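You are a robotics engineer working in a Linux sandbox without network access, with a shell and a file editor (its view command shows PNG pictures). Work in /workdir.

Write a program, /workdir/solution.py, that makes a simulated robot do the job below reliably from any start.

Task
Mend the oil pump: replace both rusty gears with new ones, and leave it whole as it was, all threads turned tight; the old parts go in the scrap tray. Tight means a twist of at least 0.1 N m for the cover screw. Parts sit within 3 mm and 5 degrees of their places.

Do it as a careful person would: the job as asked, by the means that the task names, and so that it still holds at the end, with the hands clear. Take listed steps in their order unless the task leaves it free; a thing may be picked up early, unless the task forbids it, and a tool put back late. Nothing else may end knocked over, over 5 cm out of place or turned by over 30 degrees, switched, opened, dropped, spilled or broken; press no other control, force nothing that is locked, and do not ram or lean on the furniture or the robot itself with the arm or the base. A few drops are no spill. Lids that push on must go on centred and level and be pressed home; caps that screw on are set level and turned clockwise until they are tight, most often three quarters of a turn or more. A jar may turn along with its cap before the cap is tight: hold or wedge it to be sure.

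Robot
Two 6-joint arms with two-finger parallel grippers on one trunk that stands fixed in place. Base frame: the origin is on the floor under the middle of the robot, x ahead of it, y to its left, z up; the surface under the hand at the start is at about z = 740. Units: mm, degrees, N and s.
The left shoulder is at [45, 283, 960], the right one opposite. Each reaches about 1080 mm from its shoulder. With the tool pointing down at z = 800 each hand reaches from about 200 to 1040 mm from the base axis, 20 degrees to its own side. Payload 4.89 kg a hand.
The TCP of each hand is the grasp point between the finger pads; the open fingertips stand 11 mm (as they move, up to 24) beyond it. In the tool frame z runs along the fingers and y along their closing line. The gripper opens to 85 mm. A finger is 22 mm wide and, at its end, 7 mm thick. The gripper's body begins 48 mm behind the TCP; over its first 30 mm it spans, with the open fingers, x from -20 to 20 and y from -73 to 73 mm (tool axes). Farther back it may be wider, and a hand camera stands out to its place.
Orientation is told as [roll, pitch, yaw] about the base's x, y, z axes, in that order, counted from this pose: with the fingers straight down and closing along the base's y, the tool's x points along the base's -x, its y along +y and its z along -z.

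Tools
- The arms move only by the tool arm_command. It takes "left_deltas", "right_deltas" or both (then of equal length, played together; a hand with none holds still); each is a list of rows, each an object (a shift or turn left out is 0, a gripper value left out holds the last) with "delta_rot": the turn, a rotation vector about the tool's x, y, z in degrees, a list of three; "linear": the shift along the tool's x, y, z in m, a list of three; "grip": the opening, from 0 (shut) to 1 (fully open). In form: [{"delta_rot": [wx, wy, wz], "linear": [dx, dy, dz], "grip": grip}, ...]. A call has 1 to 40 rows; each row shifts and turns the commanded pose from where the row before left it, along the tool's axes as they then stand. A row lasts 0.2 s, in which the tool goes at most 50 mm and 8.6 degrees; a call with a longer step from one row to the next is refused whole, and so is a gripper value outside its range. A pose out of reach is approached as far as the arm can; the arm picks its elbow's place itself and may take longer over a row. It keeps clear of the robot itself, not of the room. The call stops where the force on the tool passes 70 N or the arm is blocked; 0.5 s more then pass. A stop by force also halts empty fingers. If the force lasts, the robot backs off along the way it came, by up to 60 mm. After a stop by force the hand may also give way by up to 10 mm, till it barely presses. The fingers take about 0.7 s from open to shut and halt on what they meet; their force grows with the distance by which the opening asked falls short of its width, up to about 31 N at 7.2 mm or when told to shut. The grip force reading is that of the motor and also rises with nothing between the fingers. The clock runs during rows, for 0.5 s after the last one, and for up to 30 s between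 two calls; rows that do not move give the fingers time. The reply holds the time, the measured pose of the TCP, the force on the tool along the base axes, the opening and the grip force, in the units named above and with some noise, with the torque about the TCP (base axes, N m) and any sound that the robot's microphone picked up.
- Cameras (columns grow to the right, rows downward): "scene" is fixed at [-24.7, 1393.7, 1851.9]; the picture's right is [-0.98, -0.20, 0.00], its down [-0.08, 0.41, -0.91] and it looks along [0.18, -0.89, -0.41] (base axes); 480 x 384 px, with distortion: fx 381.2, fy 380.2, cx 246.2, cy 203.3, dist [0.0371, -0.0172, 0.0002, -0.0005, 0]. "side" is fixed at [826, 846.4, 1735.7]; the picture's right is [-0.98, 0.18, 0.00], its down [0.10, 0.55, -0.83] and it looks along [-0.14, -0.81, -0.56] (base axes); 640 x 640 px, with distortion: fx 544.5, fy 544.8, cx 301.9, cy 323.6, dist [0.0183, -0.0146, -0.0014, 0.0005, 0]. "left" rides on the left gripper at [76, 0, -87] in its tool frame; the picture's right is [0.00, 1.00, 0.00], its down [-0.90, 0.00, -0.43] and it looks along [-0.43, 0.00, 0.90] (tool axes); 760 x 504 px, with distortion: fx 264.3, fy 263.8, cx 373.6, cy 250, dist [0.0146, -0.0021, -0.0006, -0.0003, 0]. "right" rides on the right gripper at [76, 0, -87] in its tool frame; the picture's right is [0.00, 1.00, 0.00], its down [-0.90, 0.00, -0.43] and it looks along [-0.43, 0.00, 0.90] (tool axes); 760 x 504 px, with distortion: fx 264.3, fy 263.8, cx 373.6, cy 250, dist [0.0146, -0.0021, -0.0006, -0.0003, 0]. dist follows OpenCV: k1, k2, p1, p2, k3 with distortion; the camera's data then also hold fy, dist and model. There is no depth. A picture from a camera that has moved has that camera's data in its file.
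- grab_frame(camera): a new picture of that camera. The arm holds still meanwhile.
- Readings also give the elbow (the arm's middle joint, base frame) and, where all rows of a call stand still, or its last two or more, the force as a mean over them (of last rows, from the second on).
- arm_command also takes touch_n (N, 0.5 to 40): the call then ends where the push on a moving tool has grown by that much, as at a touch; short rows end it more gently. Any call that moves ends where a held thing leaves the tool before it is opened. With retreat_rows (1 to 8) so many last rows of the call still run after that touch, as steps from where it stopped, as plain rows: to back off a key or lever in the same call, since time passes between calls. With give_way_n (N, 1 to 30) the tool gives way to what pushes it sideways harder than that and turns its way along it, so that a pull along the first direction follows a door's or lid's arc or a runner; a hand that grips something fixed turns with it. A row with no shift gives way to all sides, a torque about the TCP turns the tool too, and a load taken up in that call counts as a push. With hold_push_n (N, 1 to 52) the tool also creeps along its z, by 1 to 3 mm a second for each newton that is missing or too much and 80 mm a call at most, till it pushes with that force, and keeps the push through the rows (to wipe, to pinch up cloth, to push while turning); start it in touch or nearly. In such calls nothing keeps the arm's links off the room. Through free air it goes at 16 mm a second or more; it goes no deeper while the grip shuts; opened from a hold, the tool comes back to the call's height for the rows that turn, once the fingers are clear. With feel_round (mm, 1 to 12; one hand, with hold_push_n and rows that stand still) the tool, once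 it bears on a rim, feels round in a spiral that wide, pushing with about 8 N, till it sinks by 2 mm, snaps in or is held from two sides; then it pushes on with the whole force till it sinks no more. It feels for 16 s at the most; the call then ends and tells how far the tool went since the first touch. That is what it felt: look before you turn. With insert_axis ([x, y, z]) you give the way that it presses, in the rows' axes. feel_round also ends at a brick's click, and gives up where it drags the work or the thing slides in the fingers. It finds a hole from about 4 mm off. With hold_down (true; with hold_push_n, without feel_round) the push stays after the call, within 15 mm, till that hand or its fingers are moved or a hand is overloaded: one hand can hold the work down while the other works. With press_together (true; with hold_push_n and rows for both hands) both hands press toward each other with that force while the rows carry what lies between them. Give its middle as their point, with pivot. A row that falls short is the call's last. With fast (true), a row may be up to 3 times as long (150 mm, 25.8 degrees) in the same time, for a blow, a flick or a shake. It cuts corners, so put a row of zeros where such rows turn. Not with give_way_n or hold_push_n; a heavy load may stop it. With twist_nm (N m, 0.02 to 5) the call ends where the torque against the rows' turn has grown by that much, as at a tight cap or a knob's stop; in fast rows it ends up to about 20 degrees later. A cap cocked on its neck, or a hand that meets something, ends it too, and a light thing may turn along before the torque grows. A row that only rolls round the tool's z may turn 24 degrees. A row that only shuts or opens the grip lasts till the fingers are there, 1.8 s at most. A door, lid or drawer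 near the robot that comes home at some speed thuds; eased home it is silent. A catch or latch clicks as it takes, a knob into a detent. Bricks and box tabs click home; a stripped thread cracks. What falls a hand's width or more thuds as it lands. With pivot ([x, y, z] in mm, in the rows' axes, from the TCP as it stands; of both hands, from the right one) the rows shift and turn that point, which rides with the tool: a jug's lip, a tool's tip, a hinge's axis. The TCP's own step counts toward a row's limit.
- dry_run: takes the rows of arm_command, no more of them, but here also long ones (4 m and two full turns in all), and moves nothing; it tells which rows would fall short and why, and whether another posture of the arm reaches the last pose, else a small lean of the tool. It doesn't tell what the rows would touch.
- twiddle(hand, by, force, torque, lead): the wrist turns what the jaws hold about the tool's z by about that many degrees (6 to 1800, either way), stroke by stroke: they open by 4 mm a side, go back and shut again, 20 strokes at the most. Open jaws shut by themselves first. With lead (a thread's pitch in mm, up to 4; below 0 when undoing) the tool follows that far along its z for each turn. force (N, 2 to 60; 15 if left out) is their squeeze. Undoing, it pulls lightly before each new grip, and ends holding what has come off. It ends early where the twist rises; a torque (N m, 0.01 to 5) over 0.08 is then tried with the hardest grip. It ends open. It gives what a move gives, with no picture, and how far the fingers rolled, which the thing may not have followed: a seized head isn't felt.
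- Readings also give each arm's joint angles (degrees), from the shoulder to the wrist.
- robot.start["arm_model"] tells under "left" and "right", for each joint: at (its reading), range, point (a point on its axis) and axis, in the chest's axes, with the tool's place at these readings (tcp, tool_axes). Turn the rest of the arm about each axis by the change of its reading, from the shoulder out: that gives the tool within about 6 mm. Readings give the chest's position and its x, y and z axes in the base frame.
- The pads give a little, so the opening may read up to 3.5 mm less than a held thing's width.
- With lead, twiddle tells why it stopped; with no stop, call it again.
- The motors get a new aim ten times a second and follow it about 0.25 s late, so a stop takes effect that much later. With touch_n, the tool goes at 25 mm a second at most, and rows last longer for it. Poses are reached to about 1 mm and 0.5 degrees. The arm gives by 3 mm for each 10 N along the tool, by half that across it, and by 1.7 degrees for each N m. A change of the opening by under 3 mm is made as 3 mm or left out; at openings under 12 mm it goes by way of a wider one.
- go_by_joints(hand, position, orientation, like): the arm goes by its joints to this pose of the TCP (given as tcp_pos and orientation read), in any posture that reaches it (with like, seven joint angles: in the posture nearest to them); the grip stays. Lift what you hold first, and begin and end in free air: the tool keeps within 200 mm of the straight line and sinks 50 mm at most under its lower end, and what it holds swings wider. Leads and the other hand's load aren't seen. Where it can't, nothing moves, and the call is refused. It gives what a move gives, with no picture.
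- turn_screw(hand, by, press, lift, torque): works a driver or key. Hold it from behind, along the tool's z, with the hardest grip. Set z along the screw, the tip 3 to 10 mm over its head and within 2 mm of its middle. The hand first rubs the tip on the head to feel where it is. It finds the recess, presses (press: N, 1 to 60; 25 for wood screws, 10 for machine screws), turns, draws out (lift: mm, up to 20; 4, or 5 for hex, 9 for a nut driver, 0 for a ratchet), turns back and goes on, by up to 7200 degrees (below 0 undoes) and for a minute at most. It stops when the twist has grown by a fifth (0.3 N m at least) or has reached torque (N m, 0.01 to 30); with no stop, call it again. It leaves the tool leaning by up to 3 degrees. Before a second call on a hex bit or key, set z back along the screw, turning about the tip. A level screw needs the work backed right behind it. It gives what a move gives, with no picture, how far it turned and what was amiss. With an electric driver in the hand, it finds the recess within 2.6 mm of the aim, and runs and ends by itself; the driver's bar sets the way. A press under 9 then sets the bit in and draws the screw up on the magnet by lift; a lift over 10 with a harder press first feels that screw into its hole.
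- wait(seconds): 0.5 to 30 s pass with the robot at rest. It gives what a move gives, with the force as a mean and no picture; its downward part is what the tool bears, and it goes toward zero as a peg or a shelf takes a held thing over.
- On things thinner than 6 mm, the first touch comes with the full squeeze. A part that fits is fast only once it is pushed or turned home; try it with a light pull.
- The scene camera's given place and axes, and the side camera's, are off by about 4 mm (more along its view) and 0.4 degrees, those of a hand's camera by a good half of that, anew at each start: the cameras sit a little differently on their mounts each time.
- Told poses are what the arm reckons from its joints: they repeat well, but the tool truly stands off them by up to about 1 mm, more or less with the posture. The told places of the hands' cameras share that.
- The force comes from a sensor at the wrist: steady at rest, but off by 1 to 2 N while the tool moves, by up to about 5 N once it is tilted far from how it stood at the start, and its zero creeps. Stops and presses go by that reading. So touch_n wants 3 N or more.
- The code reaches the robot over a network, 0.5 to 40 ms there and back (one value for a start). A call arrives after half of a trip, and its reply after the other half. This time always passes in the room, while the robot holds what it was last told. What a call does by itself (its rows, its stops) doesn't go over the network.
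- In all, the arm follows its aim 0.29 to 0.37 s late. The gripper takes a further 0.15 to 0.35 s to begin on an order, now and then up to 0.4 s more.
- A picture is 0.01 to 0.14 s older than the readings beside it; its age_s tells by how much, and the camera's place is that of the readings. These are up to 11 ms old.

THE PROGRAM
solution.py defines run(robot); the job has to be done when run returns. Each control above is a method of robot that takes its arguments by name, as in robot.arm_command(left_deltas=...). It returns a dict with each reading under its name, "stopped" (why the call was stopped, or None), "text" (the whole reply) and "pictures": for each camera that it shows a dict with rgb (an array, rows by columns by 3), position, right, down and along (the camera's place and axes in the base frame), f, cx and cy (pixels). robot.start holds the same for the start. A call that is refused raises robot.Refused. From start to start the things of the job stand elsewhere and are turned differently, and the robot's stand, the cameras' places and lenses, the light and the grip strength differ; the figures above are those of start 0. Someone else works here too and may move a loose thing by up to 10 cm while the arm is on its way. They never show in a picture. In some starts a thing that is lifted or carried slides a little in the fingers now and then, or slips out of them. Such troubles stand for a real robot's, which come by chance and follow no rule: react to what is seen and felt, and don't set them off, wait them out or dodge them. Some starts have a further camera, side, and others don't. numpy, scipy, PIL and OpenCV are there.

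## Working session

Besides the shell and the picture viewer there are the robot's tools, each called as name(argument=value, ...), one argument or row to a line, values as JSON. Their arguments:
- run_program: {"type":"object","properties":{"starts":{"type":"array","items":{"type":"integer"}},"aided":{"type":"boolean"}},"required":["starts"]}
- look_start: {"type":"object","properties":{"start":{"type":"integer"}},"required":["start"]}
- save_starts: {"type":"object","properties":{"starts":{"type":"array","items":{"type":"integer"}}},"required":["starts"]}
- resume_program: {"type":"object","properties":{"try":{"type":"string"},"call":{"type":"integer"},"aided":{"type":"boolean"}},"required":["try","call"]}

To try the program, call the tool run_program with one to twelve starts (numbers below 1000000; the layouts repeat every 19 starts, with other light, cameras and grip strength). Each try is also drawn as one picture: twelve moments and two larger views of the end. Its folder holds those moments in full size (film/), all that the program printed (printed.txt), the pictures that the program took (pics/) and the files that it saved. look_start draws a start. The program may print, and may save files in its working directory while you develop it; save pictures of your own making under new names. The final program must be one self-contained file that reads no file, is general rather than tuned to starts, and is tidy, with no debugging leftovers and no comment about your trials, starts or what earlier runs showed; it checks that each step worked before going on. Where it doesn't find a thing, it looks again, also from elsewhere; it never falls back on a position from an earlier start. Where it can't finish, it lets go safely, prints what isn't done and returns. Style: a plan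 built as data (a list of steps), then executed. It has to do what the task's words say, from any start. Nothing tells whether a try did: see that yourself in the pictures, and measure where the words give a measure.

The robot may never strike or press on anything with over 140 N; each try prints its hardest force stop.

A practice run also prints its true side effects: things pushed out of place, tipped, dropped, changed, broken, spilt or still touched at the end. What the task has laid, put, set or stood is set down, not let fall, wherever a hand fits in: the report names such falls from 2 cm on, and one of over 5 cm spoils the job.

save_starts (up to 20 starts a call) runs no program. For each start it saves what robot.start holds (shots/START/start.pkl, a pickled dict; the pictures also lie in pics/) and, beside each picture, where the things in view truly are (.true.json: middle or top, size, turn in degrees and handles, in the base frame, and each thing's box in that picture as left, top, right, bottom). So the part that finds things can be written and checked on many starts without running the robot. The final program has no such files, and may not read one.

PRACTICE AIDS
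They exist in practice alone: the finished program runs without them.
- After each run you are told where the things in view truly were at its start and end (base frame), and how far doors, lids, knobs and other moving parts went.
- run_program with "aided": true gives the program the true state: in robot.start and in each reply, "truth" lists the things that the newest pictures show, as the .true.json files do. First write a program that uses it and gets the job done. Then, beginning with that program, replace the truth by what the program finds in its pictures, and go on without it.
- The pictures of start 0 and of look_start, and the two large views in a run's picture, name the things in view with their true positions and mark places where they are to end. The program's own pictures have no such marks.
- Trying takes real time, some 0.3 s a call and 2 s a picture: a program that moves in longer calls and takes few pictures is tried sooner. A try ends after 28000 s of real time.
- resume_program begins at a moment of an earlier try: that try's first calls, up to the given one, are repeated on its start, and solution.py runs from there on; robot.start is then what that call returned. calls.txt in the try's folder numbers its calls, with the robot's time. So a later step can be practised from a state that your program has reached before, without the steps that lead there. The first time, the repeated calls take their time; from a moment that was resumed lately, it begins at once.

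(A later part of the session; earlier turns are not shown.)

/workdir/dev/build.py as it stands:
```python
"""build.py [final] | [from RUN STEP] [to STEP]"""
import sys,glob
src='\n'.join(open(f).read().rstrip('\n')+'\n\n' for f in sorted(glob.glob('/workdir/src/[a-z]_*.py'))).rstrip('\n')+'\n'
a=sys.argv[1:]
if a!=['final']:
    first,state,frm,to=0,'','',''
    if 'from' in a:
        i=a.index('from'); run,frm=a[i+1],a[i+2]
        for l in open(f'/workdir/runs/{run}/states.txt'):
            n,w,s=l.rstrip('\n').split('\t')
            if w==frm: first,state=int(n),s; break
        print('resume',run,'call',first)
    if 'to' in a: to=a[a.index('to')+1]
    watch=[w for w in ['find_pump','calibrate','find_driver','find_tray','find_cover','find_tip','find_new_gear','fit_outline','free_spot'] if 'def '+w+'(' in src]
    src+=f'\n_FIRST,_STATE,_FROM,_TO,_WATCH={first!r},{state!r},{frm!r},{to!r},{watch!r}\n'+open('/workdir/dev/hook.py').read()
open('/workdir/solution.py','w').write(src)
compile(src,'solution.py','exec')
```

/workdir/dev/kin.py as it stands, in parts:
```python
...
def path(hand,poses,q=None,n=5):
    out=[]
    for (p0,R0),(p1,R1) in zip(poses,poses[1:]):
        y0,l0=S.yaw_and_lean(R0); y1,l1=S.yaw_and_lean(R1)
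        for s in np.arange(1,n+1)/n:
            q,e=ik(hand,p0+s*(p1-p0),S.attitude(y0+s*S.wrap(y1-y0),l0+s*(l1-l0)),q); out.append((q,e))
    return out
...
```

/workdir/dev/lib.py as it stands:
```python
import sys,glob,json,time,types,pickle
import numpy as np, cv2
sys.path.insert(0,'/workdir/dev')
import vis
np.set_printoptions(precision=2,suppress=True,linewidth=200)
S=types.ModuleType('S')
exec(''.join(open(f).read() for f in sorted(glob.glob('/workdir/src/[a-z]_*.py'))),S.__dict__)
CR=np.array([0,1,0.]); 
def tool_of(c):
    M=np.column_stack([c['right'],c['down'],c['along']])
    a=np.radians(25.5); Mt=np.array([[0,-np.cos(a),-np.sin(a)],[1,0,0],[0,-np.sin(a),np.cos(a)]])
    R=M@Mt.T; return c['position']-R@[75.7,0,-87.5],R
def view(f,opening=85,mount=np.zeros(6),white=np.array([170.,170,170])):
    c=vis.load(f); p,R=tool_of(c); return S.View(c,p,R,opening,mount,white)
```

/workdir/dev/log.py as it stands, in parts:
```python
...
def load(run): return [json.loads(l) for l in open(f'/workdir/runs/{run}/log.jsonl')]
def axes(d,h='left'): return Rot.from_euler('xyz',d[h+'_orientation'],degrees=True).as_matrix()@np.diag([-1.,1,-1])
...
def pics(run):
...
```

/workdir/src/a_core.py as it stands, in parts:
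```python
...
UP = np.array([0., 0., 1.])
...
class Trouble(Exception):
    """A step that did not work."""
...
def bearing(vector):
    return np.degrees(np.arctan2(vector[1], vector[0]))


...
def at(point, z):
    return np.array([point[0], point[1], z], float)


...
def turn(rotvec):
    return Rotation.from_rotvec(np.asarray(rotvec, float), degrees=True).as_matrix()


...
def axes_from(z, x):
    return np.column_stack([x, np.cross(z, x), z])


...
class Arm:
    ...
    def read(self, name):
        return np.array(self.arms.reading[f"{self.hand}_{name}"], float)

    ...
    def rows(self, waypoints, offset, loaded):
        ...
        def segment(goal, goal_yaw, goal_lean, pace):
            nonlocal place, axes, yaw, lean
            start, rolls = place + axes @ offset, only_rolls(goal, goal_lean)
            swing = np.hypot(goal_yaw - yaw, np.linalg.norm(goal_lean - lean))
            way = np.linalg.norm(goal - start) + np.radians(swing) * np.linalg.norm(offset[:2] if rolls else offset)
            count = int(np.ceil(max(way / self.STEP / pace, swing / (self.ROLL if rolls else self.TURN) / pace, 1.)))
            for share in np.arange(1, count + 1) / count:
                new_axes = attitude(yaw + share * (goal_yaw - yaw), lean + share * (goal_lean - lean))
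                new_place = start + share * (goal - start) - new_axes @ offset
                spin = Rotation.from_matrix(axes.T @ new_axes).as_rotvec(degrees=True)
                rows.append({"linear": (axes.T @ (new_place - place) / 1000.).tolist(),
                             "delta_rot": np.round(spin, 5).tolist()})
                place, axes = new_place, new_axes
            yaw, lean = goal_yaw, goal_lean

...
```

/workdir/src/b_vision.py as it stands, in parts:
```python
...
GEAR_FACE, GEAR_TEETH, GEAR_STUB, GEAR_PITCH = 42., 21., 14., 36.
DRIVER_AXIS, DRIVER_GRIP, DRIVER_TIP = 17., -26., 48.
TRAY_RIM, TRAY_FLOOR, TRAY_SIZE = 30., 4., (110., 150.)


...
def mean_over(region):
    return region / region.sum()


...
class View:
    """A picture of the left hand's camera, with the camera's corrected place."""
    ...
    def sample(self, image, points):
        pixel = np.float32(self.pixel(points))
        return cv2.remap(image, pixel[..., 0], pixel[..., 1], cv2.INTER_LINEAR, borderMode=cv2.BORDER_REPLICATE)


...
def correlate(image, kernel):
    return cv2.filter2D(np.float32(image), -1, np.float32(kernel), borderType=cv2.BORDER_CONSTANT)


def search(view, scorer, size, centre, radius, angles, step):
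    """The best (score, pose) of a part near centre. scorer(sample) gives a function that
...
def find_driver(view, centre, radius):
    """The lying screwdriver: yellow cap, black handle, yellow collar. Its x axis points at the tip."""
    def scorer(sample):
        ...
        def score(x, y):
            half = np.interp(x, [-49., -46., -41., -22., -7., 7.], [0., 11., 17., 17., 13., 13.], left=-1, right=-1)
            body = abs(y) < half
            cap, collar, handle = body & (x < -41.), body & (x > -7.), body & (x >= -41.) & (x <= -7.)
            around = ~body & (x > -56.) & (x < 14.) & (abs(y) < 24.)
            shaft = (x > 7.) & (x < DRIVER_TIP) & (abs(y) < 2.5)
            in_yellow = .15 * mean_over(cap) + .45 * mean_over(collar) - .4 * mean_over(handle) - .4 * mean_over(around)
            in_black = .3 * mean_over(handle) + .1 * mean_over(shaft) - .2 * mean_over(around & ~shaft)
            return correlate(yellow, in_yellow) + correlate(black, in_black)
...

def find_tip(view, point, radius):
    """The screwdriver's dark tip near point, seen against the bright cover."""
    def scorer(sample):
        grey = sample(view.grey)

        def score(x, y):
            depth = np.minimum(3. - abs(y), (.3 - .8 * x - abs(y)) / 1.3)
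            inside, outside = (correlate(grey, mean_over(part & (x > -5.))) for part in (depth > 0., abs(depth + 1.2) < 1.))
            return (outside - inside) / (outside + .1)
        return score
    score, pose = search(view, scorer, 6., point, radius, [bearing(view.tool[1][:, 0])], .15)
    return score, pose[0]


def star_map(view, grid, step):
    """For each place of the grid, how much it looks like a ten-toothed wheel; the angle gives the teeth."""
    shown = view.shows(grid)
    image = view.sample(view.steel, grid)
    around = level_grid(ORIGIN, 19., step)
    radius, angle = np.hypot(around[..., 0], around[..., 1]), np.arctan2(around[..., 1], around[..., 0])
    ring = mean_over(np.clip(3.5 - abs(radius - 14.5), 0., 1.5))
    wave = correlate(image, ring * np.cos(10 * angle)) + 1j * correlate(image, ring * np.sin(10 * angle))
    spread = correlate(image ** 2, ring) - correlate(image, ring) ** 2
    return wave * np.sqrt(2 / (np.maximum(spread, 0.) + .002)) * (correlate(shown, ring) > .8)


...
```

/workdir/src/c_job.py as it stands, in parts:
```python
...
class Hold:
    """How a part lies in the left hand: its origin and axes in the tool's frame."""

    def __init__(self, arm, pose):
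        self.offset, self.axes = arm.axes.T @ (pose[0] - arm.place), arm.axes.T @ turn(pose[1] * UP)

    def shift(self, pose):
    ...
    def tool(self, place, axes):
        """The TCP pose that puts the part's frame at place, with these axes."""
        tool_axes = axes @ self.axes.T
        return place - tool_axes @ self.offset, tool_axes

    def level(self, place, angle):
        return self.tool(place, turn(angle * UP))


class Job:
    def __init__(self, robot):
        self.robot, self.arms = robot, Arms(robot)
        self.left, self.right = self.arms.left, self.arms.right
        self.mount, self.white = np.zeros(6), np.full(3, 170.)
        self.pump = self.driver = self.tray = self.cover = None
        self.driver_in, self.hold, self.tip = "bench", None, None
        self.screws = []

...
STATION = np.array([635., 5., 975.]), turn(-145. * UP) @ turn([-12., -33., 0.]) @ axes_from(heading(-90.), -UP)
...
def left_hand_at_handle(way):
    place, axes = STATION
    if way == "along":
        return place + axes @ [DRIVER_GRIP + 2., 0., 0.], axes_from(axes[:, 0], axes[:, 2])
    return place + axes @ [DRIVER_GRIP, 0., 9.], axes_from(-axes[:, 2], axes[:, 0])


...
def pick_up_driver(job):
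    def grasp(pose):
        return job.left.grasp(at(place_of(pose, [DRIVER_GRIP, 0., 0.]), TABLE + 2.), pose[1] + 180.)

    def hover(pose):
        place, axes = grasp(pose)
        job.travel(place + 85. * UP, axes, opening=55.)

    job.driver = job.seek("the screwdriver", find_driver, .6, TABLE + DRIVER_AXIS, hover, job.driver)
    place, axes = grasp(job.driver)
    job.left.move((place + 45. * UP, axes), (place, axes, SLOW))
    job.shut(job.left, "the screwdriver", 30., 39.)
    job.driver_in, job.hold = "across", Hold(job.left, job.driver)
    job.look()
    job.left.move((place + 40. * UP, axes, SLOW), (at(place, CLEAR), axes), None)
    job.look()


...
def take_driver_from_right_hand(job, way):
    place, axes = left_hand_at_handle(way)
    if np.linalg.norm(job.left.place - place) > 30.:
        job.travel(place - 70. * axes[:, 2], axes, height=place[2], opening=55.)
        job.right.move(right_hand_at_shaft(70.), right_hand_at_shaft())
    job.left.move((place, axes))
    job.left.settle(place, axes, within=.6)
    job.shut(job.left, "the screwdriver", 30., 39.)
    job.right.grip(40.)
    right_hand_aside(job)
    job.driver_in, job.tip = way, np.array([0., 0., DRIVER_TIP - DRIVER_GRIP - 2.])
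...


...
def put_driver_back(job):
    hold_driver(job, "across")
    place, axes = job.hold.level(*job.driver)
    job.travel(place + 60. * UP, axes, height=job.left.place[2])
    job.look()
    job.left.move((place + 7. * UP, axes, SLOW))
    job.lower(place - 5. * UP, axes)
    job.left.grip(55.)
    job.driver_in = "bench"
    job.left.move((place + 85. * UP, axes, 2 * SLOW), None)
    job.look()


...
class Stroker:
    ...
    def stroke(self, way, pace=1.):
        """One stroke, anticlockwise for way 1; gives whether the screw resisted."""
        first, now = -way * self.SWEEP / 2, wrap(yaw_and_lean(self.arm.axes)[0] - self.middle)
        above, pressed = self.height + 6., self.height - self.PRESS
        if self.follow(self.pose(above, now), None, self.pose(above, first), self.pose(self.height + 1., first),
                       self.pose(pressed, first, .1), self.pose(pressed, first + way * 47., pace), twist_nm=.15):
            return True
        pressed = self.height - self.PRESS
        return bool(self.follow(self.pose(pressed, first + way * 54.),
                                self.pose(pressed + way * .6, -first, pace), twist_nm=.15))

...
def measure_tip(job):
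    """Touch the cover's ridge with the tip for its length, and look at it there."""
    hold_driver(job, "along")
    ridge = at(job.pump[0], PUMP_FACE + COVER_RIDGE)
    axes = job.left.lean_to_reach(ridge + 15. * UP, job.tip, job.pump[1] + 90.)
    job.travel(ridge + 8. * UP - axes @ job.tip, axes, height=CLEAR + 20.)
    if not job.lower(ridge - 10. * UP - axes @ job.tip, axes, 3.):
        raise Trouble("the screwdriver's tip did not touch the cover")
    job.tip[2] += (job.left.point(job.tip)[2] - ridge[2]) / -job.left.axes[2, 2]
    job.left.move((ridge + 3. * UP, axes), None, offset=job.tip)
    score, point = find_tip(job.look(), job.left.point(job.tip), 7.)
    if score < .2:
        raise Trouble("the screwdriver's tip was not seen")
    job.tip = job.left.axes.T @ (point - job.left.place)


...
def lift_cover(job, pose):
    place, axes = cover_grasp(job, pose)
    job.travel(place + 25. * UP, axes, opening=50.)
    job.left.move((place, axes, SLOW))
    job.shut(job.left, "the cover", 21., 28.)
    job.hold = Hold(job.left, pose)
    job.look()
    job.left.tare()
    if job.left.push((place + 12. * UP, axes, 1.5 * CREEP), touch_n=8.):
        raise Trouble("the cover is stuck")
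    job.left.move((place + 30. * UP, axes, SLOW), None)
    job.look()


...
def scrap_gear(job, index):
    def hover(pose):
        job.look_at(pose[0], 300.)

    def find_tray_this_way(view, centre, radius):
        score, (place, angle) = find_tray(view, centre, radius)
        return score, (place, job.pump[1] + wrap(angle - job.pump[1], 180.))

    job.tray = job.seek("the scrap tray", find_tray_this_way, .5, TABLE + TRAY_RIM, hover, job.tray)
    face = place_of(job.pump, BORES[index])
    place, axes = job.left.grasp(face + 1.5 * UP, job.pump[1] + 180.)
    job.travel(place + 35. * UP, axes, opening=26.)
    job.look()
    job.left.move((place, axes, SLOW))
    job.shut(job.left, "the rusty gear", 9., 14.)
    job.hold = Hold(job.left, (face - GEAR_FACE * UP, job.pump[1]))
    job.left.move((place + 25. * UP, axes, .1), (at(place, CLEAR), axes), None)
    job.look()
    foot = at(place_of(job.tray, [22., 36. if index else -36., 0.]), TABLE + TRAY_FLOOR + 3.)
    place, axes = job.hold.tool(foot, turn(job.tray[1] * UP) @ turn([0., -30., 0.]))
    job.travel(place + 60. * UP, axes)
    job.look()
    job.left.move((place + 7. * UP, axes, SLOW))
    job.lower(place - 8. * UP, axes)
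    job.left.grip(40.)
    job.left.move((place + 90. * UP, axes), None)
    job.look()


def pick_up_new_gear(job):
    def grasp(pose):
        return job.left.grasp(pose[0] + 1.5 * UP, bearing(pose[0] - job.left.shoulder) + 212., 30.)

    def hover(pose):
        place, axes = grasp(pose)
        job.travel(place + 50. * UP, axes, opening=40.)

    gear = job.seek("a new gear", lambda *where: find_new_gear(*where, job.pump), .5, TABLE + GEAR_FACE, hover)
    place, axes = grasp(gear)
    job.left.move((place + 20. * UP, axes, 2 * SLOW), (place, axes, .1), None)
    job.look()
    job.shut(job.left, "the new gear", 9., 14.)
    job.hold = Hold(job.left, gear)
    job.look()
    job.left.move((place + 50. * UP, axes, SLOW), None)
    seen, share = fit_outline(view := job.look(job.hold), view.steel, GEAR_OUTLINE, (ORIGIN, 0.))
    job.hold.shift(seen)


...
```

View /tmp/m2.png

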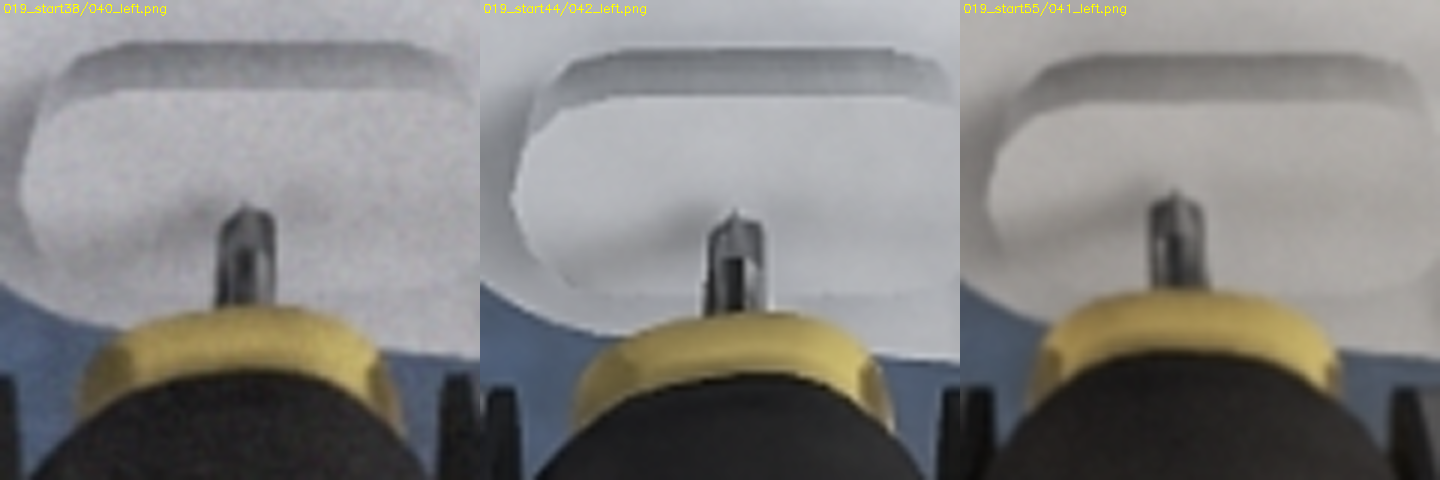

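View /tmp/m.png

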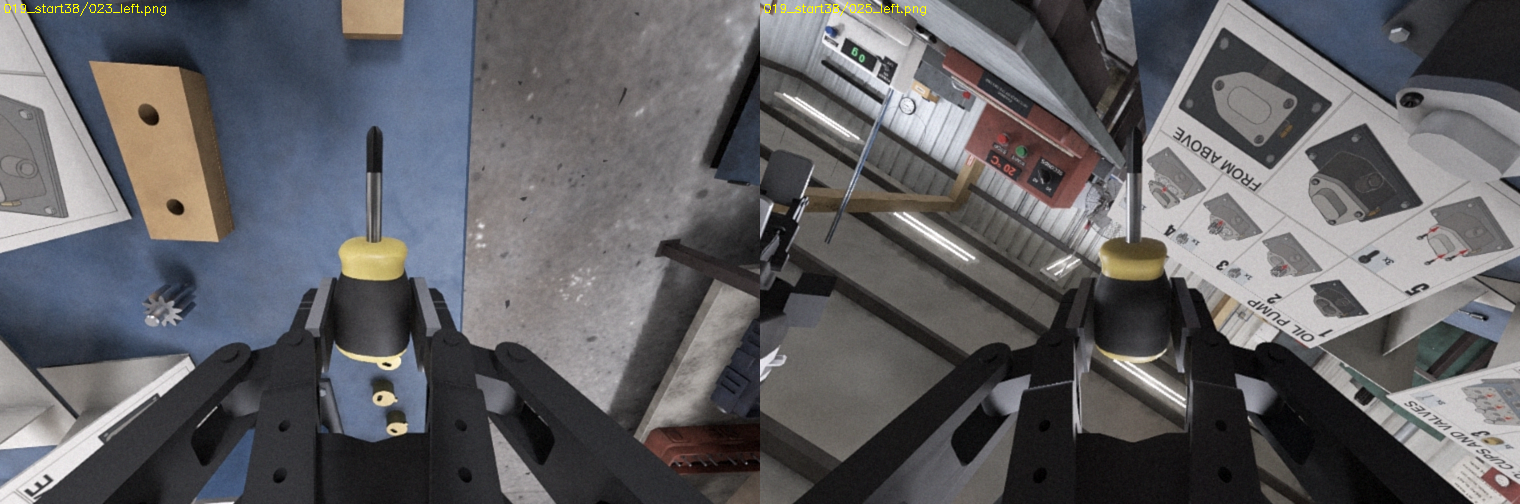

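```bash
cd /workdir && python3 - <<'E'
s=open('src/b_vision.py').read()
old=s[s.index("def find_tip("):s.index("def star_map(")]
new='''def find_tip(view, point, radius):
    """The screwdriver's dark tip near point, seen against the bright cover."""
    def scorer(sample):
        grey = sample(view.grey)
        dark = np.clip((.85 - grey / np.percentile(grey, 70)) / .22, 0., 1.)

        def score(x, y):
            depth = np.minimum(2.7 - abs(y), (.1 - 1.25 * x - abs(y)) / 1.6)
            rim = (depth < 0.) & (depth > -2.) & (x > -5.)
            return correlate(dark, mean_over((depth > 0.) & (x > -5.)) - .5 * mean_over(rim & (abs(y) > 2.7))
                             - .5 * mean_over(rim & (abs(y) <= 2.7)))
        return score
    score, pose = search(view, scorer, 6., point, radius, [bearing(view.tool[1][:, 0])], .15)
    return score, pose[0]


'''
s=s.replace(old,new)
s=s.replace('''            half = np.interp(x, [-49., -46., -41., -22., -7., 7.], [0., 11., 17., 17., 13., 13.], left=-1, right=-1)
            body = abs(y) < half
            cap, collar, handle = body & (x < -41.), body & (x > -7.), body & (x >= -41.) & (x <= -7.)
            around = ~body & (x > -56.) & (x < 14.) & (abs(y) < 24.)
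            shaft = (x > 7.) & (x < DRIVER_TIP) & (abs(y) < 2.5)''','''            half = np.interp(x, [-51., -48., -43., -24., -9., 5.], [0., 11., 17., 17., 13., 13.], left=-1, right=-1)
            body = abs(y) < half
            cap, collar, handle = body & (x < -43.), body & (x > -9.), body & (x >= -43.) & (x <= -9.)
            around = ~body & (x > -58.) & (x < 12.) & (abs(y) < 24.)
            shaft = (x > 5.) & (x < DRIVER_TIP) & (abs(y) < 2.5)''')
s=s.replace('''DRIVER_AXIS, DRIVER_GRIP, DRIVER_TIP = 17., -26., 48.
''','''DRIVER_AXIS, DRIVER_GRIP, DRIVER_TIP = 17., -26., 48.
DRIVER_SAG, DRIVER_DROOP = 3.5, turn([0., 6., 0.])      # its handle tapers, so it lies tip down
''')
open('src/b_vision.py','w').write(s)

s=open('src/a_core.py').read()
s=s.replace('''            count = int(np.ceil(max(way / self.STEP / pace, swing / (self.ROLL if rolls else self.TURN) / pace, 1.)))
''','''            limits = (1.3, self.ROLL) if rolls and swing > self.TURN else (self.STEP, self.TURN)
            count = int(np.ceil(max(way / limits[0] / pace, swing / limits[1] / pace, 1.)))
''')
open('src/a_core.py','w').write(s)

s=open('src/c_job.py').read()
s=s.replace('''    def __init__(self, arm, pose):
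        self.offset, self.axes = arm.axes.T @ (pose[0] - arm.place), arm.axes.T @ turn(pose[1] * UP)
''','''    def __init__(self, arm, place, axes):
        self.offset, self.axes = arm.axes.T @ (place - arm.place), arm.axes.T @ axes
''')
s=s.replace('''    return place + axes @ [DRIVER_GRIP, 0., 9.], axes_from(-axes[:, 2], axes[:, 0])
''','''    axes = axes @ DRIVER_DROOP.T
    return place + axes @ [DRIVER_GRIP, 0., 12.], axes_from(-axes[:, 2], axes[:, 0])


def lying(driver):
    return driver[0] - DRIVER_SAG * UP, turn(driver[1] * UP) @ DRIVER_DROOP
''')
s=s.replace('Hold(job.left, job.driver)','Hold(job.left, *lying(job.driver))')
s=s.replace('''    job.hold = Hold(job.left, (STATION[0], 0.))
    job.hold.axes = job.left.axes.T @ STATION[1]
''','''    job.hold = Hold(job.left, *STATION)
''')
s=s.replace("place, axes = job.hold.level(*job.driver)","place, axes = job.hold.tool(*lying(job.driver))")
s=s.replace("Hold(job.left, pose)","Hold(job.left, pose[0], turn(pose[1] * UP))")
s=s.replace("Hold(job.left, (face - GEAR_FACE * UP, job.pump[1]))","Hold(job.left, face - GEAR_FACE * UP, turn(job.pump[1] * UP))")
s=s.replace("Hold(job.left, gear)","Hold(job.left, gear[0], turn(gear[1] * UP))")
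s=s.replace("twist_nm=.15","twist_nm=.5 if way > 0 else .3")
s=s.replace("    if score < .2:\n        raise Trouble(\"the screwdriver's tip","    if score < .4:\n        raise Trouble(\"the screwdriver's tip")
open('src/c_job.py','w').write(s)
E
cat >> dev/lib.py <<'E'
import log as LOG
def state(run,step=None):
    import base64
    ls=[l.rstrip('\n').split('\t') for l in open(f'/workdir/runs/{run}/states.txt')]
    l=[x for x in ls if x[1]==step][0] if step else ls[-1]
    return pickle.loads(base64.b64decode(l[2]))
def rview(run,n,st=None):
    st=st or state(run); f,last,d=LOG.pics(run)[n]
    return S.View(vis.load(f),np.array(last['left_tcp_pos']),LOG.axes(last),last['left_width'],st['mount'],st['white'])
E
python3 - <<'E'
import sys; sys.path.insert(0,'/workdir/dev')
from lib import *
for r,n in (('019_start38',32),('019_start44',34),('019_start55',34)):
    v=rview(r,n); p,R=v.tool; z=(p[2]-824.8)
    sc,pt=S.find_tip(v,p+R@[0,0,z],7.); print(r,sc,R.T@(pt-p))
    v=rview(r,14); t=[t for t in LOG.pics(r)[14][2]['truth'] if 'stubby' in t[0]][0]; sc,ps=S.find_driver(v,S.at(t[1],757),110); print(sc,(ps[0]-t[1])@S.turn(t[2]*S.UP),ps[1]-t[2])
E
python3 dev/build.py
```

```text
019_start38 0.7674556 [ 1.   2.4 74.1]
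0.8582962 [ 0.5 -0.4  1. ] -1.0
019_start44 0.7607125 [-0.4  1.5 76. ]
0.85388637 [0. 0. 1.] -1.0
019_start55 0.73703355 [ 2.4 -2.2 76.7]
0.864 [-0.6 -0.5  1. ] -1.0
```

run_program(
  starts=[38,55,44],
  aided=true,
)

```text
start 38: the program ran to its end; ended at 26 s after 18 calls; force stops 0; side effects: none; picture: runs/020_start38/film.png
truly, at the start (base frame, mm): new gear middle [673.0, 69.0, 768.0], turned 162.0 degrees; new gear middle [1073.0, 182.0, 768.0], turned 25.0 degrees; pump cover middle [796.0, 33.0, 810.0], turned -135.0 degrees; cover screw middle [808.0, 77.0, 800.0], turned -135.0 degrees; cover screw middle [841.0, 45.0, 800.0], turned -135.0 degrees; cover screw middle [768.0, 4.0, 800.0], turned -135.0 degrees; scrap tray top [618.0, -89.0, 744.0], turned -163.0 degrees; screw block middle [739.0, 163.0, 747.0], turned -142.0 degrees; scrap tray middle [618.0, -89.0, 755.0], turned -163.0 degrees; stubby screwdriver middle [869.0, 265.0, 756.0], turned -140.0 degrees
truly, at the end (base frame, mm): new gear middle [673.0, 69.0, 768.0], turned 162.0 degrees; new gear middle [1073.0, 182.0, 768.0], turned 25.0 degrees; pump cover middle [796.0, 33.0, 810.0], turned -135.0 degrees; cover screw middle [808.0, 77.0, 800.0], turned -135.0 degrees; scrap tray top [618.0, -89.0, 744.0], turned -163.0 degrees; stubby screwdriver middle [873.0, 264.0, 756.0], turned -139.0 degrees; gear block middle [950.0, 130.0, 755.0], turned -144.0 degrees; precombustion cup middle [1011.0, 404.0, 749.0], turned -75.0 degrees; screw block middle [739.0, 163.0, 747.0], turned -142.0 degrees; precombustion cup middle [1065.0, 443.0, 749.0], turned -155.0 degrees; precombustion cup middle [1101.0, 495.0, 749.0], turned -100.0 degrees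; leaflet middle [943.0, -101.0, 873.0], turned -137.0 degrees; scrap tray middle [618.0, -89.0, 755.0], turned -163.0 degrees; small exhaust valve middle [1200.0, 547.0, 795.0], turned -135.0 degrees
ok find the pump: call 10 t 14
take up the screwdriver: the left hand was stopped: stopped in row 5 (left hand): the held thing left the tool; the commanded pose is now the measured one
FAILED take up the screwdriver: call 18 t 26
Not done: take up the screwdriver, undo screw 1, undo screw 2, undo screw 3, take the cover off, scrap rusty gear 1, scrap rusty gear 2, fit new gear 1, fit new gear 2, put the cover on, start screw 1, start screw 2, start screw 3, tighten screw 1, tighten screw 2, tighten screw 3, put the screwdriver back, draw the hands back
real 43 s

start 55: the program ran to its end; ended at 273 s after 106 calls; force stops 0; side effects: pump driver is still touched; picture: runs/020_start55/film.png
truly, at the start (base frame, mm): new gear middle [756.0, 63.0, 768.0], turned 125.0 degrees; new gear middle [829.0, 136.0, 768.0], turned -124.0 degrees; pump cover middle [867.0, 33.0, 810.0], turned -135.0 degrees; cover screw middle [879.0, 77.0, 800.0], turned -135.0 degrees; cover screw middle [911.0, 45.0, 800.0], turned -135.0 degrees; cover screw middle [839.0, 4.0, 800.0], turned -135.0 degrees; scrap tray top [684.0, -20.0, 744.0], turned -142.0 degrees; scrap tray middle [684.0, -20.0, 755.0], turned -142.0 degrees
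truly, at the end (base frame, mm): new gear middle [756.0, 63.0, 768.0], turned 125.0 degrees; new gear middle [829.0, 136.0, 768.0], turned -124.0 degrees; pump cover middle [867.0, 33.0, 810.0], turned -135.0 degrees; cover screw middle [879.0, 78.0, 806.0], turned 124.0 degrees; cover screw middle [911.0, 45.0, 806.0], turned 122.0 degrees; cover screw middle [838.0, 5.0, 806.0], turned 114.0 degrees; scrap tray top [684.0, -20.0, 744.0], turned -142.0 degrees; stubby screwdriver middle [838.0, 2.0, 962.0], turned -64.0 degrees; scrap tray middle [684.0, -20.0, 755.0], turned -142.0 degrees; leaflet middle [1055.0, -76.0, 873.0], turned -133.0 degrees; screw block middle [945.0, 196.0, 747.0], turned -133.0 degrees; gear block middle [1041.0, 136.0, 755.0], turned -141.0 degrees
ok find the pump: call 10 t 14
ok take up the screwdriver: call 30 t 48
ok undo screw 1: call 54 t 121
ok undo screw 2: call 78 t 194
ok undo screw 3: call 102 t 266
take the cover off: the right hand did not get hold of the screwdriver
FAILED take the cover off: call 106 t 273
Not done: take the cover off, scrap rusty gear 1, scrap rusty gear 2, fit new gear 1, fit new gear 2, put the cover on, start screw 1, start screw 2, start screw 3, tighten screw 1, tighten screw 2, tighten screw 3, put the screwdriver back, draw the hands back
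real 488 s

start 44: the program ran to its end; ended at 776 s after 348 calls; force stops 0; side effects: none; picture: runs/020_start44/film.png
truly, at the start (base frame, mm): new gear middle [1036.0, 99.0, 768.0], turned -174.0 degrees; new gear middle [712.0, 86.0, 768.0], turned -16.0 degrees; pump cover middle [725.0, -38.0, 810.0], turned -135.0 degrees; cover screw middle [738.0, 7.0, 800.0], turned -135.0 degrees; cover screw middle [770.0, -26.0, 800.0], turned -135.0 degrees; cover screw middle [697.0, -66.0, 800.0], turned -135.0 degrees; scrap tray top [552.0, -132.0, 744.0], turned -127.0 degrees; stubby screwdriver middle [802.0, 181.0, 756.0], turned -133.0 degrees; scrap tray middle [552.0, -132.0, 755.0], turned -127.0 degrees; screw block middle [832.0, 125.0, 747.0], turned -138.0 degrees; gear block middle [869.0, 44.0, 755.0], turned -148.0 degrees; leaflet middle [908.0, -142.0, 873.0], turned -136.0 degrees
truly, at the end (base frame, mm): new gear middle [718.0, -46.0, 784.0], turned -153.0 degrees; new gear middle [739.0, -24.0, 784.0], turned 11.0 degrees; pump cover middle [726.0, -38.0, 810.0], turned -135.0 degrees; cover screw middle [738.0, 7.0, 800.0], turned -102.0 degrees; cover screw middle [770.0, -26.0, 800.0], turned -157.0 degrees; cover screw middle [697.0, -66.0, 800.0], turned -141.0 degrees; rusty gear middle [531.0, -110.0, 761.0], turned -43.0 degrees; rusty gear middle [583.0, -151.0, 761.0], turned -39.0 degrees; scrap tray top [552.0, -132.0, 744.0], turned -127.0 degrees; stubby screwdriver middle [807.0, 182.0, 756.0], turned -133.0 degrees; screw block middle [832.0, 125.0, 747.0], turned -138.0 degrees; gear block middle [869.0, 44.0, 755.0], turned -148.0 degrees; precombustion cup middle [940.0, 333.0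, 749.0], turned -75.0 degrees; scrap tray middle [552.0, -132.0, 755.0], turned -127.0 degrees; precombustion cup middle [995.0, 373.0, 749.0], turned -155.0 degrees; leaflet middle [908.0, -142.0, 873.0], turned -136.0 degrees
ok find the pump: call 10 t 14
ok take up the screwdriver: call 29 t 48
ok undo screw 1: call 55 t 127
ok undo screw 2: call 81 t 208
ok undo screw 3: call 107 t 289
ok take the cover off: call 130 t 324
ok scrap rusty gear 1: call 150 t 349
ok scrap rusty gear 2: call 166 t 369
ok fit new gear 1: call 188 t 397
ok fit new gear 2: call 214 t 431
ok put the cover on: call 231 t 452
ok start screw 1: call 246 t 482
ok start screw 2: call 250 t 491
ok start screw 3: call 254 t 501
ok tighten screw 1: call 280 t 583
ok tighten screw 2: call 306 t 665
ok tighten screw 3: call 331 t 743
ok put the screwdriver back: call 347 t 775
ok draw the hands back: call 348 t 776
The pump is mended.
real 1466 s
```

```bash
cd /workdir; python3 dev/log.py 020_start38 15 18 | cut -c1-260; python3 dev/log.py 020_start55 100 106 | cut -c1-260; grep -E "find_tip" runs/020_start55/notes.txt;  grep feel runs/020_start55/notes.txt | awk 'NR%6==0' | cut -c1-130; python3 dev/log.py 020_start44 108 231 | grep -v "   pic" | cut -c1-230
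```

```text
15 22 hold_driver>pick_up_driver [888.8 281.3 765.3] [ 0  0 38] F [0.2 0.1 0.2] w 55.3 85.0 drv[25.6 -0.6  9.3]y-140t0 
16 24 ld_driver>pick_up_driver>shut>grip [888.9 281.4 765.3] [ 0  0 38] F [0.5 0.4 0.6] w 35.7 85.0 drv[26.6  0.   9.3]y-142t0 
17    pic old_driver>pick_up_driver>look
18 26 hold_driver>pick_up_driver [889.2 281.3 839.2] [ 0  0 38] F [ 0.8  0.4 -0.9] w 0.0 85.0 stopped in row 5 (left hand): the held thing left the tool; the commanded pose is now the 
100 263 undo_screw>stroke>follow [839.8   5.2 885.9] [   0    0 -109] F [-0.2 -0.1  6.5] w 33.6 40.0 drv[ 3.1  0.3 24.9]y69t84 
      # feel z 812.90 screw [838.81  4.52] tip [-0.79 -0.35 73. ] F [0.1 0.1 6. ] twist -0.01 w 33.60
101 266 undo_screw>stroke>follow [838.2   3.8 885.8] [  0   0 117] F [0.8 0.1 6.7] w 33.6 40.0 drv[ 2.9  0.7 24.8]y-62t84 
      # feel z 812.81 screw [838.81  4.6 ] tip [-0.7 -0.35 73. ] F [1.1 0.3 6.2] twist -0.00 w 33.60
102 266 undo_screw>leave [838.2   3.7 889.8] [  0   0 118] F [ 0.1 -0.6 -0.2] w 33.6 40.0 drv[ 2.9  0.6 24.8]y-65t84 
103 268 give_driver_to_right_hand>travel [837.5   4.3 986. ] [  0   0 118] F [ 0.4 -0.1 -0.1] w 33.6 40.0 drv[ 2.8 -0.2 25. ]y-64t84 
104    pic give_driver_to_right_hand>look
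105 272 eft_hand>give_driver_to_right_hand [837.3   4.3 986.5] [  0   0 118] F [-0.2 -0.3  0. ] w 33.6 40.0 drv[ 2.4  0.5 24.5]y-64t84 
106 273 ive_driver_to_right_hand>shut>grip [837.3   4.3 986.5] [  0   0 118] F [ 0.2 -0.4  0.2] w 33.6 0.0 drv[ 2.4  0.5 24.5]y-64t84 
34 find_tip 0.75388765 [865.81  34.09 824.39]
58 find_tip 0.7633257 [866.37  33.83 824.6 ]
82 find_tip 0.7553496 [866.13  35.13 824.6 ]
41 feel z 809.10 screw [878.92  77.43] tip [-0.07 -0.02 73.2 ] F [-0.8 -2.1  6. ] twist -0.03 w 33.60 
47 feel z 811.30 screw [878.91  77.25] tip [-0.17 -0.12 73.2 ] F [-0.7 -0.8  5.5] twist -0.02 w 33.60 
53 feel z 812.80 screw [879.17  77.28] tip [-0.25 -0.09 73.2 ] F [0.8 0.  4.5] twist -0.00 w 33.60 
65 feel z 809.09 screw [911.9  44.8] tip [-0.5  -0.26 73.09] F [ 1.2 -0.8  6.1] twist -0.01 w 33.60 
71 feel z 811.54 screw [911.75  44.75] tip [-0.56 -0.22 73.09] F [-0.6  0.3  5.8] twist -0.00 w 33.60 
77 feel z 812.93 screw [911.77  44.9 ] tip [-0.61 -0.15 73.09] F [ 0.1 -0.1  4.4] twist 0.00 w 33.60 
89 feel z 809.10 screw [838.73   4.52] tip [-0.58 -0.15 73.  ] F [-0.7 -0.8  6.8] twist -0.01 w 33.60 
95 feel z 811.40 screw [838.77   4.54] tip [-0.67 -0.19 73.  ] F [0.2 0.2 6.6] twist -0.02 w 33.60 
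101 feel z 812.81 screw [838.81   4.6 ] tip [-0.7  -0.35 73.  ] F [1.1 0.3 6.2] twist -0.00 w 33.60 
108 293 give_driver_to_right_hand>travel [647.5   9.1 997.2] [-33  11 -58] F [ 1.3 -0.8 -1.2] w 33.5 40.0 drv[ 3.2  0.2 25.3]y-176t80 
110 297 eft_hand>give_driver_to_right_hand [647.5   8.9 997.1] [-33  11 -58] F [ 1.1  0.1 -1.3] w 33.5 40.0 drv[ 3.2  0.7 26. ]y-176t80 
111 298 ive_driver_to_right_hand>shut>grip [647.8   8.7 997.2] [-33  11 -58] F [ 2.1 -2.  -2.3] w 33.5 5.6 drv[ 2.2  0.8 25.8]y-175t80 
112 300 and>give_driver_to_right_hand>grip [647.8   8.7 997.2] [-33  11 -58] F [ 1.2  0.7 -0.9] w 55.5 5.6 drv[ 2.2  0.8 25.8]y-176t79 
113 301 take_cover_off>free_left_hand [ 684.3   19.4 1051.4] [-33  11 -58] F [ 0.4 -0.2 -1.4] w 55.5 5.6 
114 304 free_left_hand>right_hand_aside [ 683.6   19.7 1050.8] [-33  11 -58] F [ 1.2  0.3 -0.7] w 55.5 5.6 
115 306 look_at>travel [799.   43.4 913.8] [  0   0 -45] F [ 0.   0.5 -0.1] w 55.5 5.6 
      # free_spot [645.33 21.46 740. ]
117 308 lift_cover>travel [727.2 -37.9 855.2] [   0    0 -135] F [ 0.4  0.2 -0.6] w 50.5 5.6 cov[-1.9 -1.6 45.2]y-135t0 
118 310 take_cover_off>lift_cover [726.8 -36.6 830.6] [   0    0 -135] F [ 0.1  0.1 -0.1] w 50.5 5.6 cov[-2.2 -0.3 20.6]y-135t0 
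119 312 ake_cover_off>lift_cover>shut>grip [726.8 -36.6 830.6] [   0    0 -135] F [-0.1 -0.1  0.1] w 24.8 5.6 cov[-2.2 -0.3 20.6]y-135t0 
121 314 take_cover_off>lift_cover [726.9 -37.6 843.4] [   0    0 -135] F [ 0.5  0.4 -1.9] w 24.8 5.6 cov[-2.4 -0.3 20.4]y-135t1 
122 316 take_cover_off>lift_cover [726.1 -37.3 861.6] [   0    0 -136] F [ 0.1  0.4 -2.2] w 24.8 5.6 cov[-2.   0.3 20.6]y-135t0 
124 318 take_cover_off>travel [646.9  24.  812.4] [   0    0 -135] F [ 0.6  0.1 -1.7] w 24.8 5.6 cov[-1.9 -0.6 20.4]y-135t0 
126 319 take_cover_off [646.4  23.2 778.2] [   0    0 -135] F [-0.4  0.1 -1.7] w 24.8 5.6 cov[-1.7 -0.1 20.2]y-135t0 
127 322 take_cover_off>lower [646.7  23.5 772.7] [   0    0 -135] F [-0.3  0.9  0.6] w 24.8 5.6 cov[-2.2 -0.2 20.7]y-135t0 stopped in row 8 (left hand): the force on the tool changed by as much as was asked; the c
128 323 take_cover_off>grip [646.7  23.5 772.6] [   0    0 -135] F [0.  0.3 0. ] w 49.6 5.6 cov[-2.2 -0.2 20.6]y-135t0 
129 324 take_cover_off [647.1  23.3 842.9] [   0    0 -135] F [ 0.2  0.1 -0.5] w 49.6 5.6 
131 327 look_at>travel [799.2  43.4 912.1] [  0   0 -45] F [-0.3  0.3 -0.7] w 49.6 5.6 
      # find_tray 0.21414681 (([616.8 , -45.67, 770. ]), (53.0))
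133 330 look_at>travel [ 628.9 -126.7  913.5] [  0   0 -45] F [ 0.2  0.5 -0.8] w 49.6 5.6 
      # find_tray 0.96882135 (([ 552.62, -132.3 , 770. ]), (52.0))
135 331 look_at>travel [ 576.7 -155.5  953.8] [  0   0 -45] F [-0.1  0.3 -0.3] w 49.6 5.6 
      # find_tray 0.9685959 (([ 552.02, -132.9 , 770. ]), (52.0))
138 334 scrap_gear>travel [740.2 -25.3 858.2] [ 0  0 45] F [ 0.2  0.3 -0.4] w 25.7 5.6 
140 336 scrap_gear [738.2 -25.4 823.2] [ 0  0 45] F [ 0.4  0.1 -0.3] w 25.7 5.6 old[-0.9 -0.4 39.2]y-135t0 old[29.5  0.2 39.3]y-117t0 
141 337 scrap_gear>shut>grip [738.2 -25.5 823.4] [ 0  0 45] F [ 0.4 -0.5  0.3] w 12.1 5.6 old[-1.  -0.4 39.4]y-135t0 old[29.4  0.2 39.5]y-117t0 
142 340 scrap_gear [738.3 -24.9 891.6] [ 0  0 45] F [ 0.3  0.  -2.3] w 12.1 5.6 old[-0.9  0.2 39.6]y-135t1 
144 342 scrap_gear>travel [ 530.6 -101.7  867.1] [ 0 30 52] F [ 0.4  0.  -1.8] w 12.1 5.6 old[-1.7  0.1 39.6]y-128t30 
146 344 scrap_gear [ 529.5 -102.1  812.4] [ 0 30 52] F [ 0.3  0.  -1.6] w 12.1 5.6 old[-1.  -0.3 39.2]y-128t30 
147 346 scrap_gear>lower [ 530.8 -101.6  805.1] [ 0 30 52] F [ 0.6 -0.3  0.3] w 12.1 5.6 old[-1.1  0.2 38.8]y-128t30 stopped in row 9 (left hand): the force on the tool changed by as much as was asked; the c
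148 347 scrap_gear>grip [ 530.  -101.4  805.1] [ 0 30 52] F [ 0.   0.  -0.2] w 40.0 5.6 old[-16.9  -6.3  41.2]y-43t90 
149 349 scrap_gear [ 530.6 -102.8  895.8] [ 0 30 52] F [-0.3  0.  -0.5] w 40.0 5.6 
151 352 look_at>travel [ 575.8 -156.9  952.1] [  0   0 -45] F [-0.5  0.1 -0.7] w 40.0 5.6 
      # find_tray 0.96704704 (([ 551.42, -132.3 , 770. ]), (52.0))
154 355 scrap_gear>travel [717.  -46.9 858.2] [ 0  0 45] F [-0.1  0.2 -0.1] w 26.0 5.6 
156 356 scrap_gear [717.1 -47.1 823.1] [ 0  0 45] F [ 0.3  0.3 -1. ] w 26.0 5.6 old[-0.8  0.9 39.1]y-117t0 
157 358 scrap_gear>shut>grip [717.1 -47.1 823.1] [ 0  0 45] F [ 0.3  0.6 -0.4] w 12.1 5.6 old[-1.5  0.2 39.1]y-117t0 
158 360 scrap_gear [717.7 -46.4 891.8] [ 0  0 45] F [ 0.2 -0.3 -2.4] w 12.1 5.6 old[-0.6  0.1 39.8]y-117t0 
160 362 scrap_gear>travel [ 586.7 -145.1  864.9] [ 0 30 52] F [ 0.2  0.1 -2.1] w 12.1 5.6 old[-0.5  0.1 38.8]y-108t30 
162 364 scrap_gear [ 586.7 -146.1  812.9] [ 0 30 52] F [-0.2 -0.1 -1.4] w 12.1 5.6 old[-0.5  0.  38.8]y-108t30 
163 366 scrap_gear>lower [ 587.6 -145.2  804.4] [ 0 30 52] F [ 0.7  0.3 -0.2] w 12.1 5.6 old[-1.1  0.1 39.2]y-107t31 stopped in row 10 (left hand): the force on the tool changed by as much as was asked; the 
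164 368 scrap_gear>grip [ 587.6 -145.2  804.3] [ 0 30 52] F [ 0.4 -0.1 -0.5] w 40.0 5.6 old[-15.5   0.2  41.1]y-39t90 
165 369 scrap_gear [ 586.3 -147.   895.2] [ 0 30 52] F [0.2 0.  0.1] w 40.0 5.6 
167 373 look_at>travel [800.1  42.7 913.3] [  0   0 -46] F [-0.6 -0.7 -0.2] w 40.0 5.6 
      # find_new_gear 0.797453 (([711.6 , 85.93, 782. ]), np.float32(-16.127056))
169 376 hover>travel [707.   85.4 859.7] [   0   30 -175] F [-0.3 -0.7  0.6] w 40.0 5.6 
      # find_new_gear 0.6949158 (([711.6 , 85.93, 782. ]), np.float32(-16.527483))
171 378 fit_gear>pick_up_new_gear [706.   85.3 809.2] [   0   30 -175] F [-1.1  0.1  0.8] w 40.0 5.6 new[-15.5  -0.1  38.6]y-16t0 
173 380 it_gear>pick_up_new_gear>shut>grip [706.   85.3 809.3] [   0   30 -175] F [-1.   0.   1.1] w 12.1 5.6 new[-15.6  -0.1  38.7]y-16t0 
175 382 fit_gear>pick_up_new_gear [706.7  84.9 858.9] [   0   30 -175] F [-0.7 -0.5 -1. ] w 12.1 5.6 new[-15.7  -0.6  38.2]y-16t0 
      # fit_outline (([-0.4 , 0.36, 0. ]), (-1.687029480604299)) 0.62
177 384 fit_gear>travel [735.2 -27.7 885.6] [   0   30 -148] F [-0.9  0.  -1.1] w 12.1 5.6 new[-16.1  -0.   38.7]y11t1 
179 386 fit_gear [734.6 -28.3 851.5] [   0   30 -148] F [-0.7 -0.5 -0.7] w 12.1 5.6 new[-15.5   0.1  39. ]y11t0 
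181 386 fit_gear [733.8 -28.  849.3] [   0   30 -148] F [-0.7 -0.6 -0.5] w 12.1 5.6 new[-15.5   0.5  38.8]y11t0 
182 387 fit_gear>settle [734.8 -29.3 849.5] [   0   30 -148] F [-0.5 -0.4 -0.7] w 12.1 5.6 new[-15.7   0.   38.9]y11t0 
183 388 fit_gear>settle [735. -28. 849.] [   0   30 -148] F [-0.2  0.2 -0.4] w 12.1 5.6 new[-15.7   0.2  38.3]y11t0 
184 391 fit_gear>lower [734.  -28.  839.4] [   0   30 -148] F [ 0.1 -0.1 -0.1] w 12.1 5.6 new[-15.7   0.2  38.8]y11t0 
185 394 fit_gear>lower [734.4 -27.6 825.2] [   0   30 -148] F [-2.4  0.9  5.5] w 12.1 5.6 new[-15.8  -0.7  38.5]y11t0 
186 396 fit_gear>grip [734.4 -27.6 825.2] [   0   30 -148] F [-0.3 -0.1  0.8] w 26.0 5.6 new[-15.7  -0.7  38.5]y11t0 
187 397 fit_gear [735.1 -27.8 872.2] [   0   30 -148] F [ 0.4 -0.5 -0.1] w 26.0 5.6 
189 400 look_at>travel [799.8  42.3 913.2] [  0   0 -45] F [-0.4  0.3 -0.4] w 26.0 5.6 
      # find_new_gear 0.00 None
191 402 look_at>travel [ 628.2 -125.6  912.5] [  0   0 -46] F [ 0.3 -0.5 -0.5] w 26.0 5.6 
      # find_new_gear 0.33489478 (([ 530.42, -289.3 , 782. ]), np.float32(2.3542495))
193 406 look_at>travel [942.8 200.5 913. ] [  2  -3 -45] F [-0.7 -0.2 -0.4] w 26.0 5.6 
      # find_new_gear 0.5254014 (([1036.59,  98.06, 782. ]), np.float32(6.52901))
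195 409 hover>travel [1027.3   95.8  859. ] [   0   40 -166] F [-1.1 -0.6  1.3] w 40.0 5.6 
      # find_new_gear 0.66003835 (([1036.59,  99.06, 782. ]), np.float32(5.8651295))
197 411 fit_gear>pick_up_new_gear [1027.3   96.9  808.3] [   0   40 -166] F [-0.5 -0.9  0.8] w 40.0 5.6 new[-19.1   0.   36.6]y-174t0 
199 413 it_gear>pick_up_new_gear>shut>grip [1027.4   96.9  808.3] [   0   40 -166] F [-0.2 -0.5  1.2] w 12.1 5.6 new[-19.2  -0.   36.5]y-174t0 
201 415 fit_gear>pick_up_new_gear [1027.4   96.8  858.1] [   0   40 -166] F [-0.1  0.2 -0.7] w 12.1 5.6 new[-19.   -0.1  36.4]y-174t0 
      # fit_outline (([-0.41, -0.29, 0. ]), (-0.1080222007861531)) 0.58
203 418 fit_gear>travel [709.6 -52.  885.9] [   0   40 -145] F [ 0.  -0.3 -0.9] w 12.1 5.6 new[-19.3   0.2  37.1]y-153t0 
205 420 fit_gear [710.1 -51.1 850.7] [   0   40 -145] F [-0.4 -0.6 -0.3] w 12.1 5.6 new[-19.    0.2  37.2]y-153t0 
207 420 fit_gear [709.1 -51.1 847.9] [   0   40 -145] F [-0.1 -0.6 -0.9] w 12.1 5.6 new[-19.2   0.2  37.3]y-153t0 
208 421 fit_gear>settle [710.3 -51.4 848.7] [   0   40 -145] F [-0.4 -0.9 -1.2] w 12.1 5.6 new[-19.2   0.1  37.1]y-153t0 
209 422 fit_gear>settle [710.5 -51.4 848. ] [   0   40 -146] F [ 0.1 -0.3 -1. ] w 12.1 5.6 new[-19.3  -0.3  37.3]y-153t0 
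210 424 fit_gear>lower [709.7 -51.1 839. ] [   0   40 -145] F [ 2.1 -1.1 -0.1] w 12.1 5.6 new[-19.5  -0.1  37.1]y-153t0 
211 428 fit_gear>lower [710.  -51.4 824.3] [   0   40 -145] F [-0.1 -0.3  1.1] w 12.1 5.6 new[-19.1  -0.2  36.6]y-153t0 new[ 4.3 -5.5 56.3]y11t0 stopped in row 14 (left hand): the force on the tool changed by as much as was asked;
212 430 fit_gear>grip [710.  -51.4 824.3] [   0   40 -145] F [ 0.1 -0.4  0.6] w 26.0 5.6 new[-19.1  -0.2  36.6]y-153t0 new[ 4.3 -5.5 56.3]y11t0 
213 431 fit_gear [709.6 -50.9 874.3] [   0   40 -145] F [-0.5 -1.2  0. ] w 26.0 5.6 
215 433 hover>travel [646.5  23.4 848. ] [   0    0 -136] F [-0.4  0.  -0.5] w 49.9 5.6 
      # find_cover 0.93157786 (([644.73, 21.46, 748. ]), (-135.0))
217 436 lift_cover>travel [646.6  22.9 797.7] [   0    0 -135] F [-0.1  0.1 -0.2] w 49.9 5.6 cov[-1.7 -0.7 45.7]y-135t0 
218 437 put_cover_on>lift_cover [646.3  23.1 773.6] [   0    0 -135] F [-0.2 -0.1 -0.2] w 49.9 5.6 cov[-1.6 -0.2 21.6]y-135t0 
219 438 put_cover_on>lift_cover>shut>grip [646.2  23.1 773.6] [   0    0 -135] F [0.1 0.1 0.1] w 24.8 5.6 cov[-1.6 -0.1 21.6]y-135t0 
221 440 put_cover_on>lift_cover [646.4  22.8 784.8] [   0    0 -135] F [ 0.   1.2 -2.5] w 24.8 5.6 cov[-1.6 -0.3 21.8]y-135t1 
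222 442 put_cover_on>lift_cover [646.1  22.8 802.9] [   0    0 -135] F [ 0.  0. -2.] w 24.8 5.6 cov[-1.3 -0.2 21.9]y-135t0 
      # fit_outline (([-0.6 , -0.16, 0. ]), (-0.34376277936055194)) 0.86
225 444 put_cover_on>travel [726.1 -37.7 856.4] [   0    0 -135] F [ 0.1  0.2 -1.7] w 24.8 5.6 cov[-1.6  0.1 21.4]y-135t0 
226 445 put_cover_on>settle [726.2 -37.6 856.7] [   0    0 -134] F [ 0.2  0.6 -1.9] w 24.8 5.6 cov[-1.8  0.  21.7]y-134t0 
228 450 put_cover_on>lower [726.7 -37.5 831.7] [   0    0 -135] F [-0.2 -0.4  0.3] w 24.8 5.6 new[-12.1  -0.2  47.7]y-153t0 new[18.3 -0.7 47.7]y11t0 cov[-0.8 -0.1 21.7]y-135t0 stopped in row 22 (left hand): the force on the tool c
229 451 put_cover_on>grip [726.7 -37.5 831.7] [   0    0 -135] F [ 0.2 -0.4 -0.7] w 49.6 5.6 new[-12.1  -0.2  47.7]y-153t0 new[18.3 -0.7 47.7]y11t0 cov[-0.8 -0.1 21.7]y-135t0 
230 452 put_cover_on [726.  -37.4 876.6] [   0    0 -135] F [ 0.3  0.6 -0.8] w 49.6 5.6 
```

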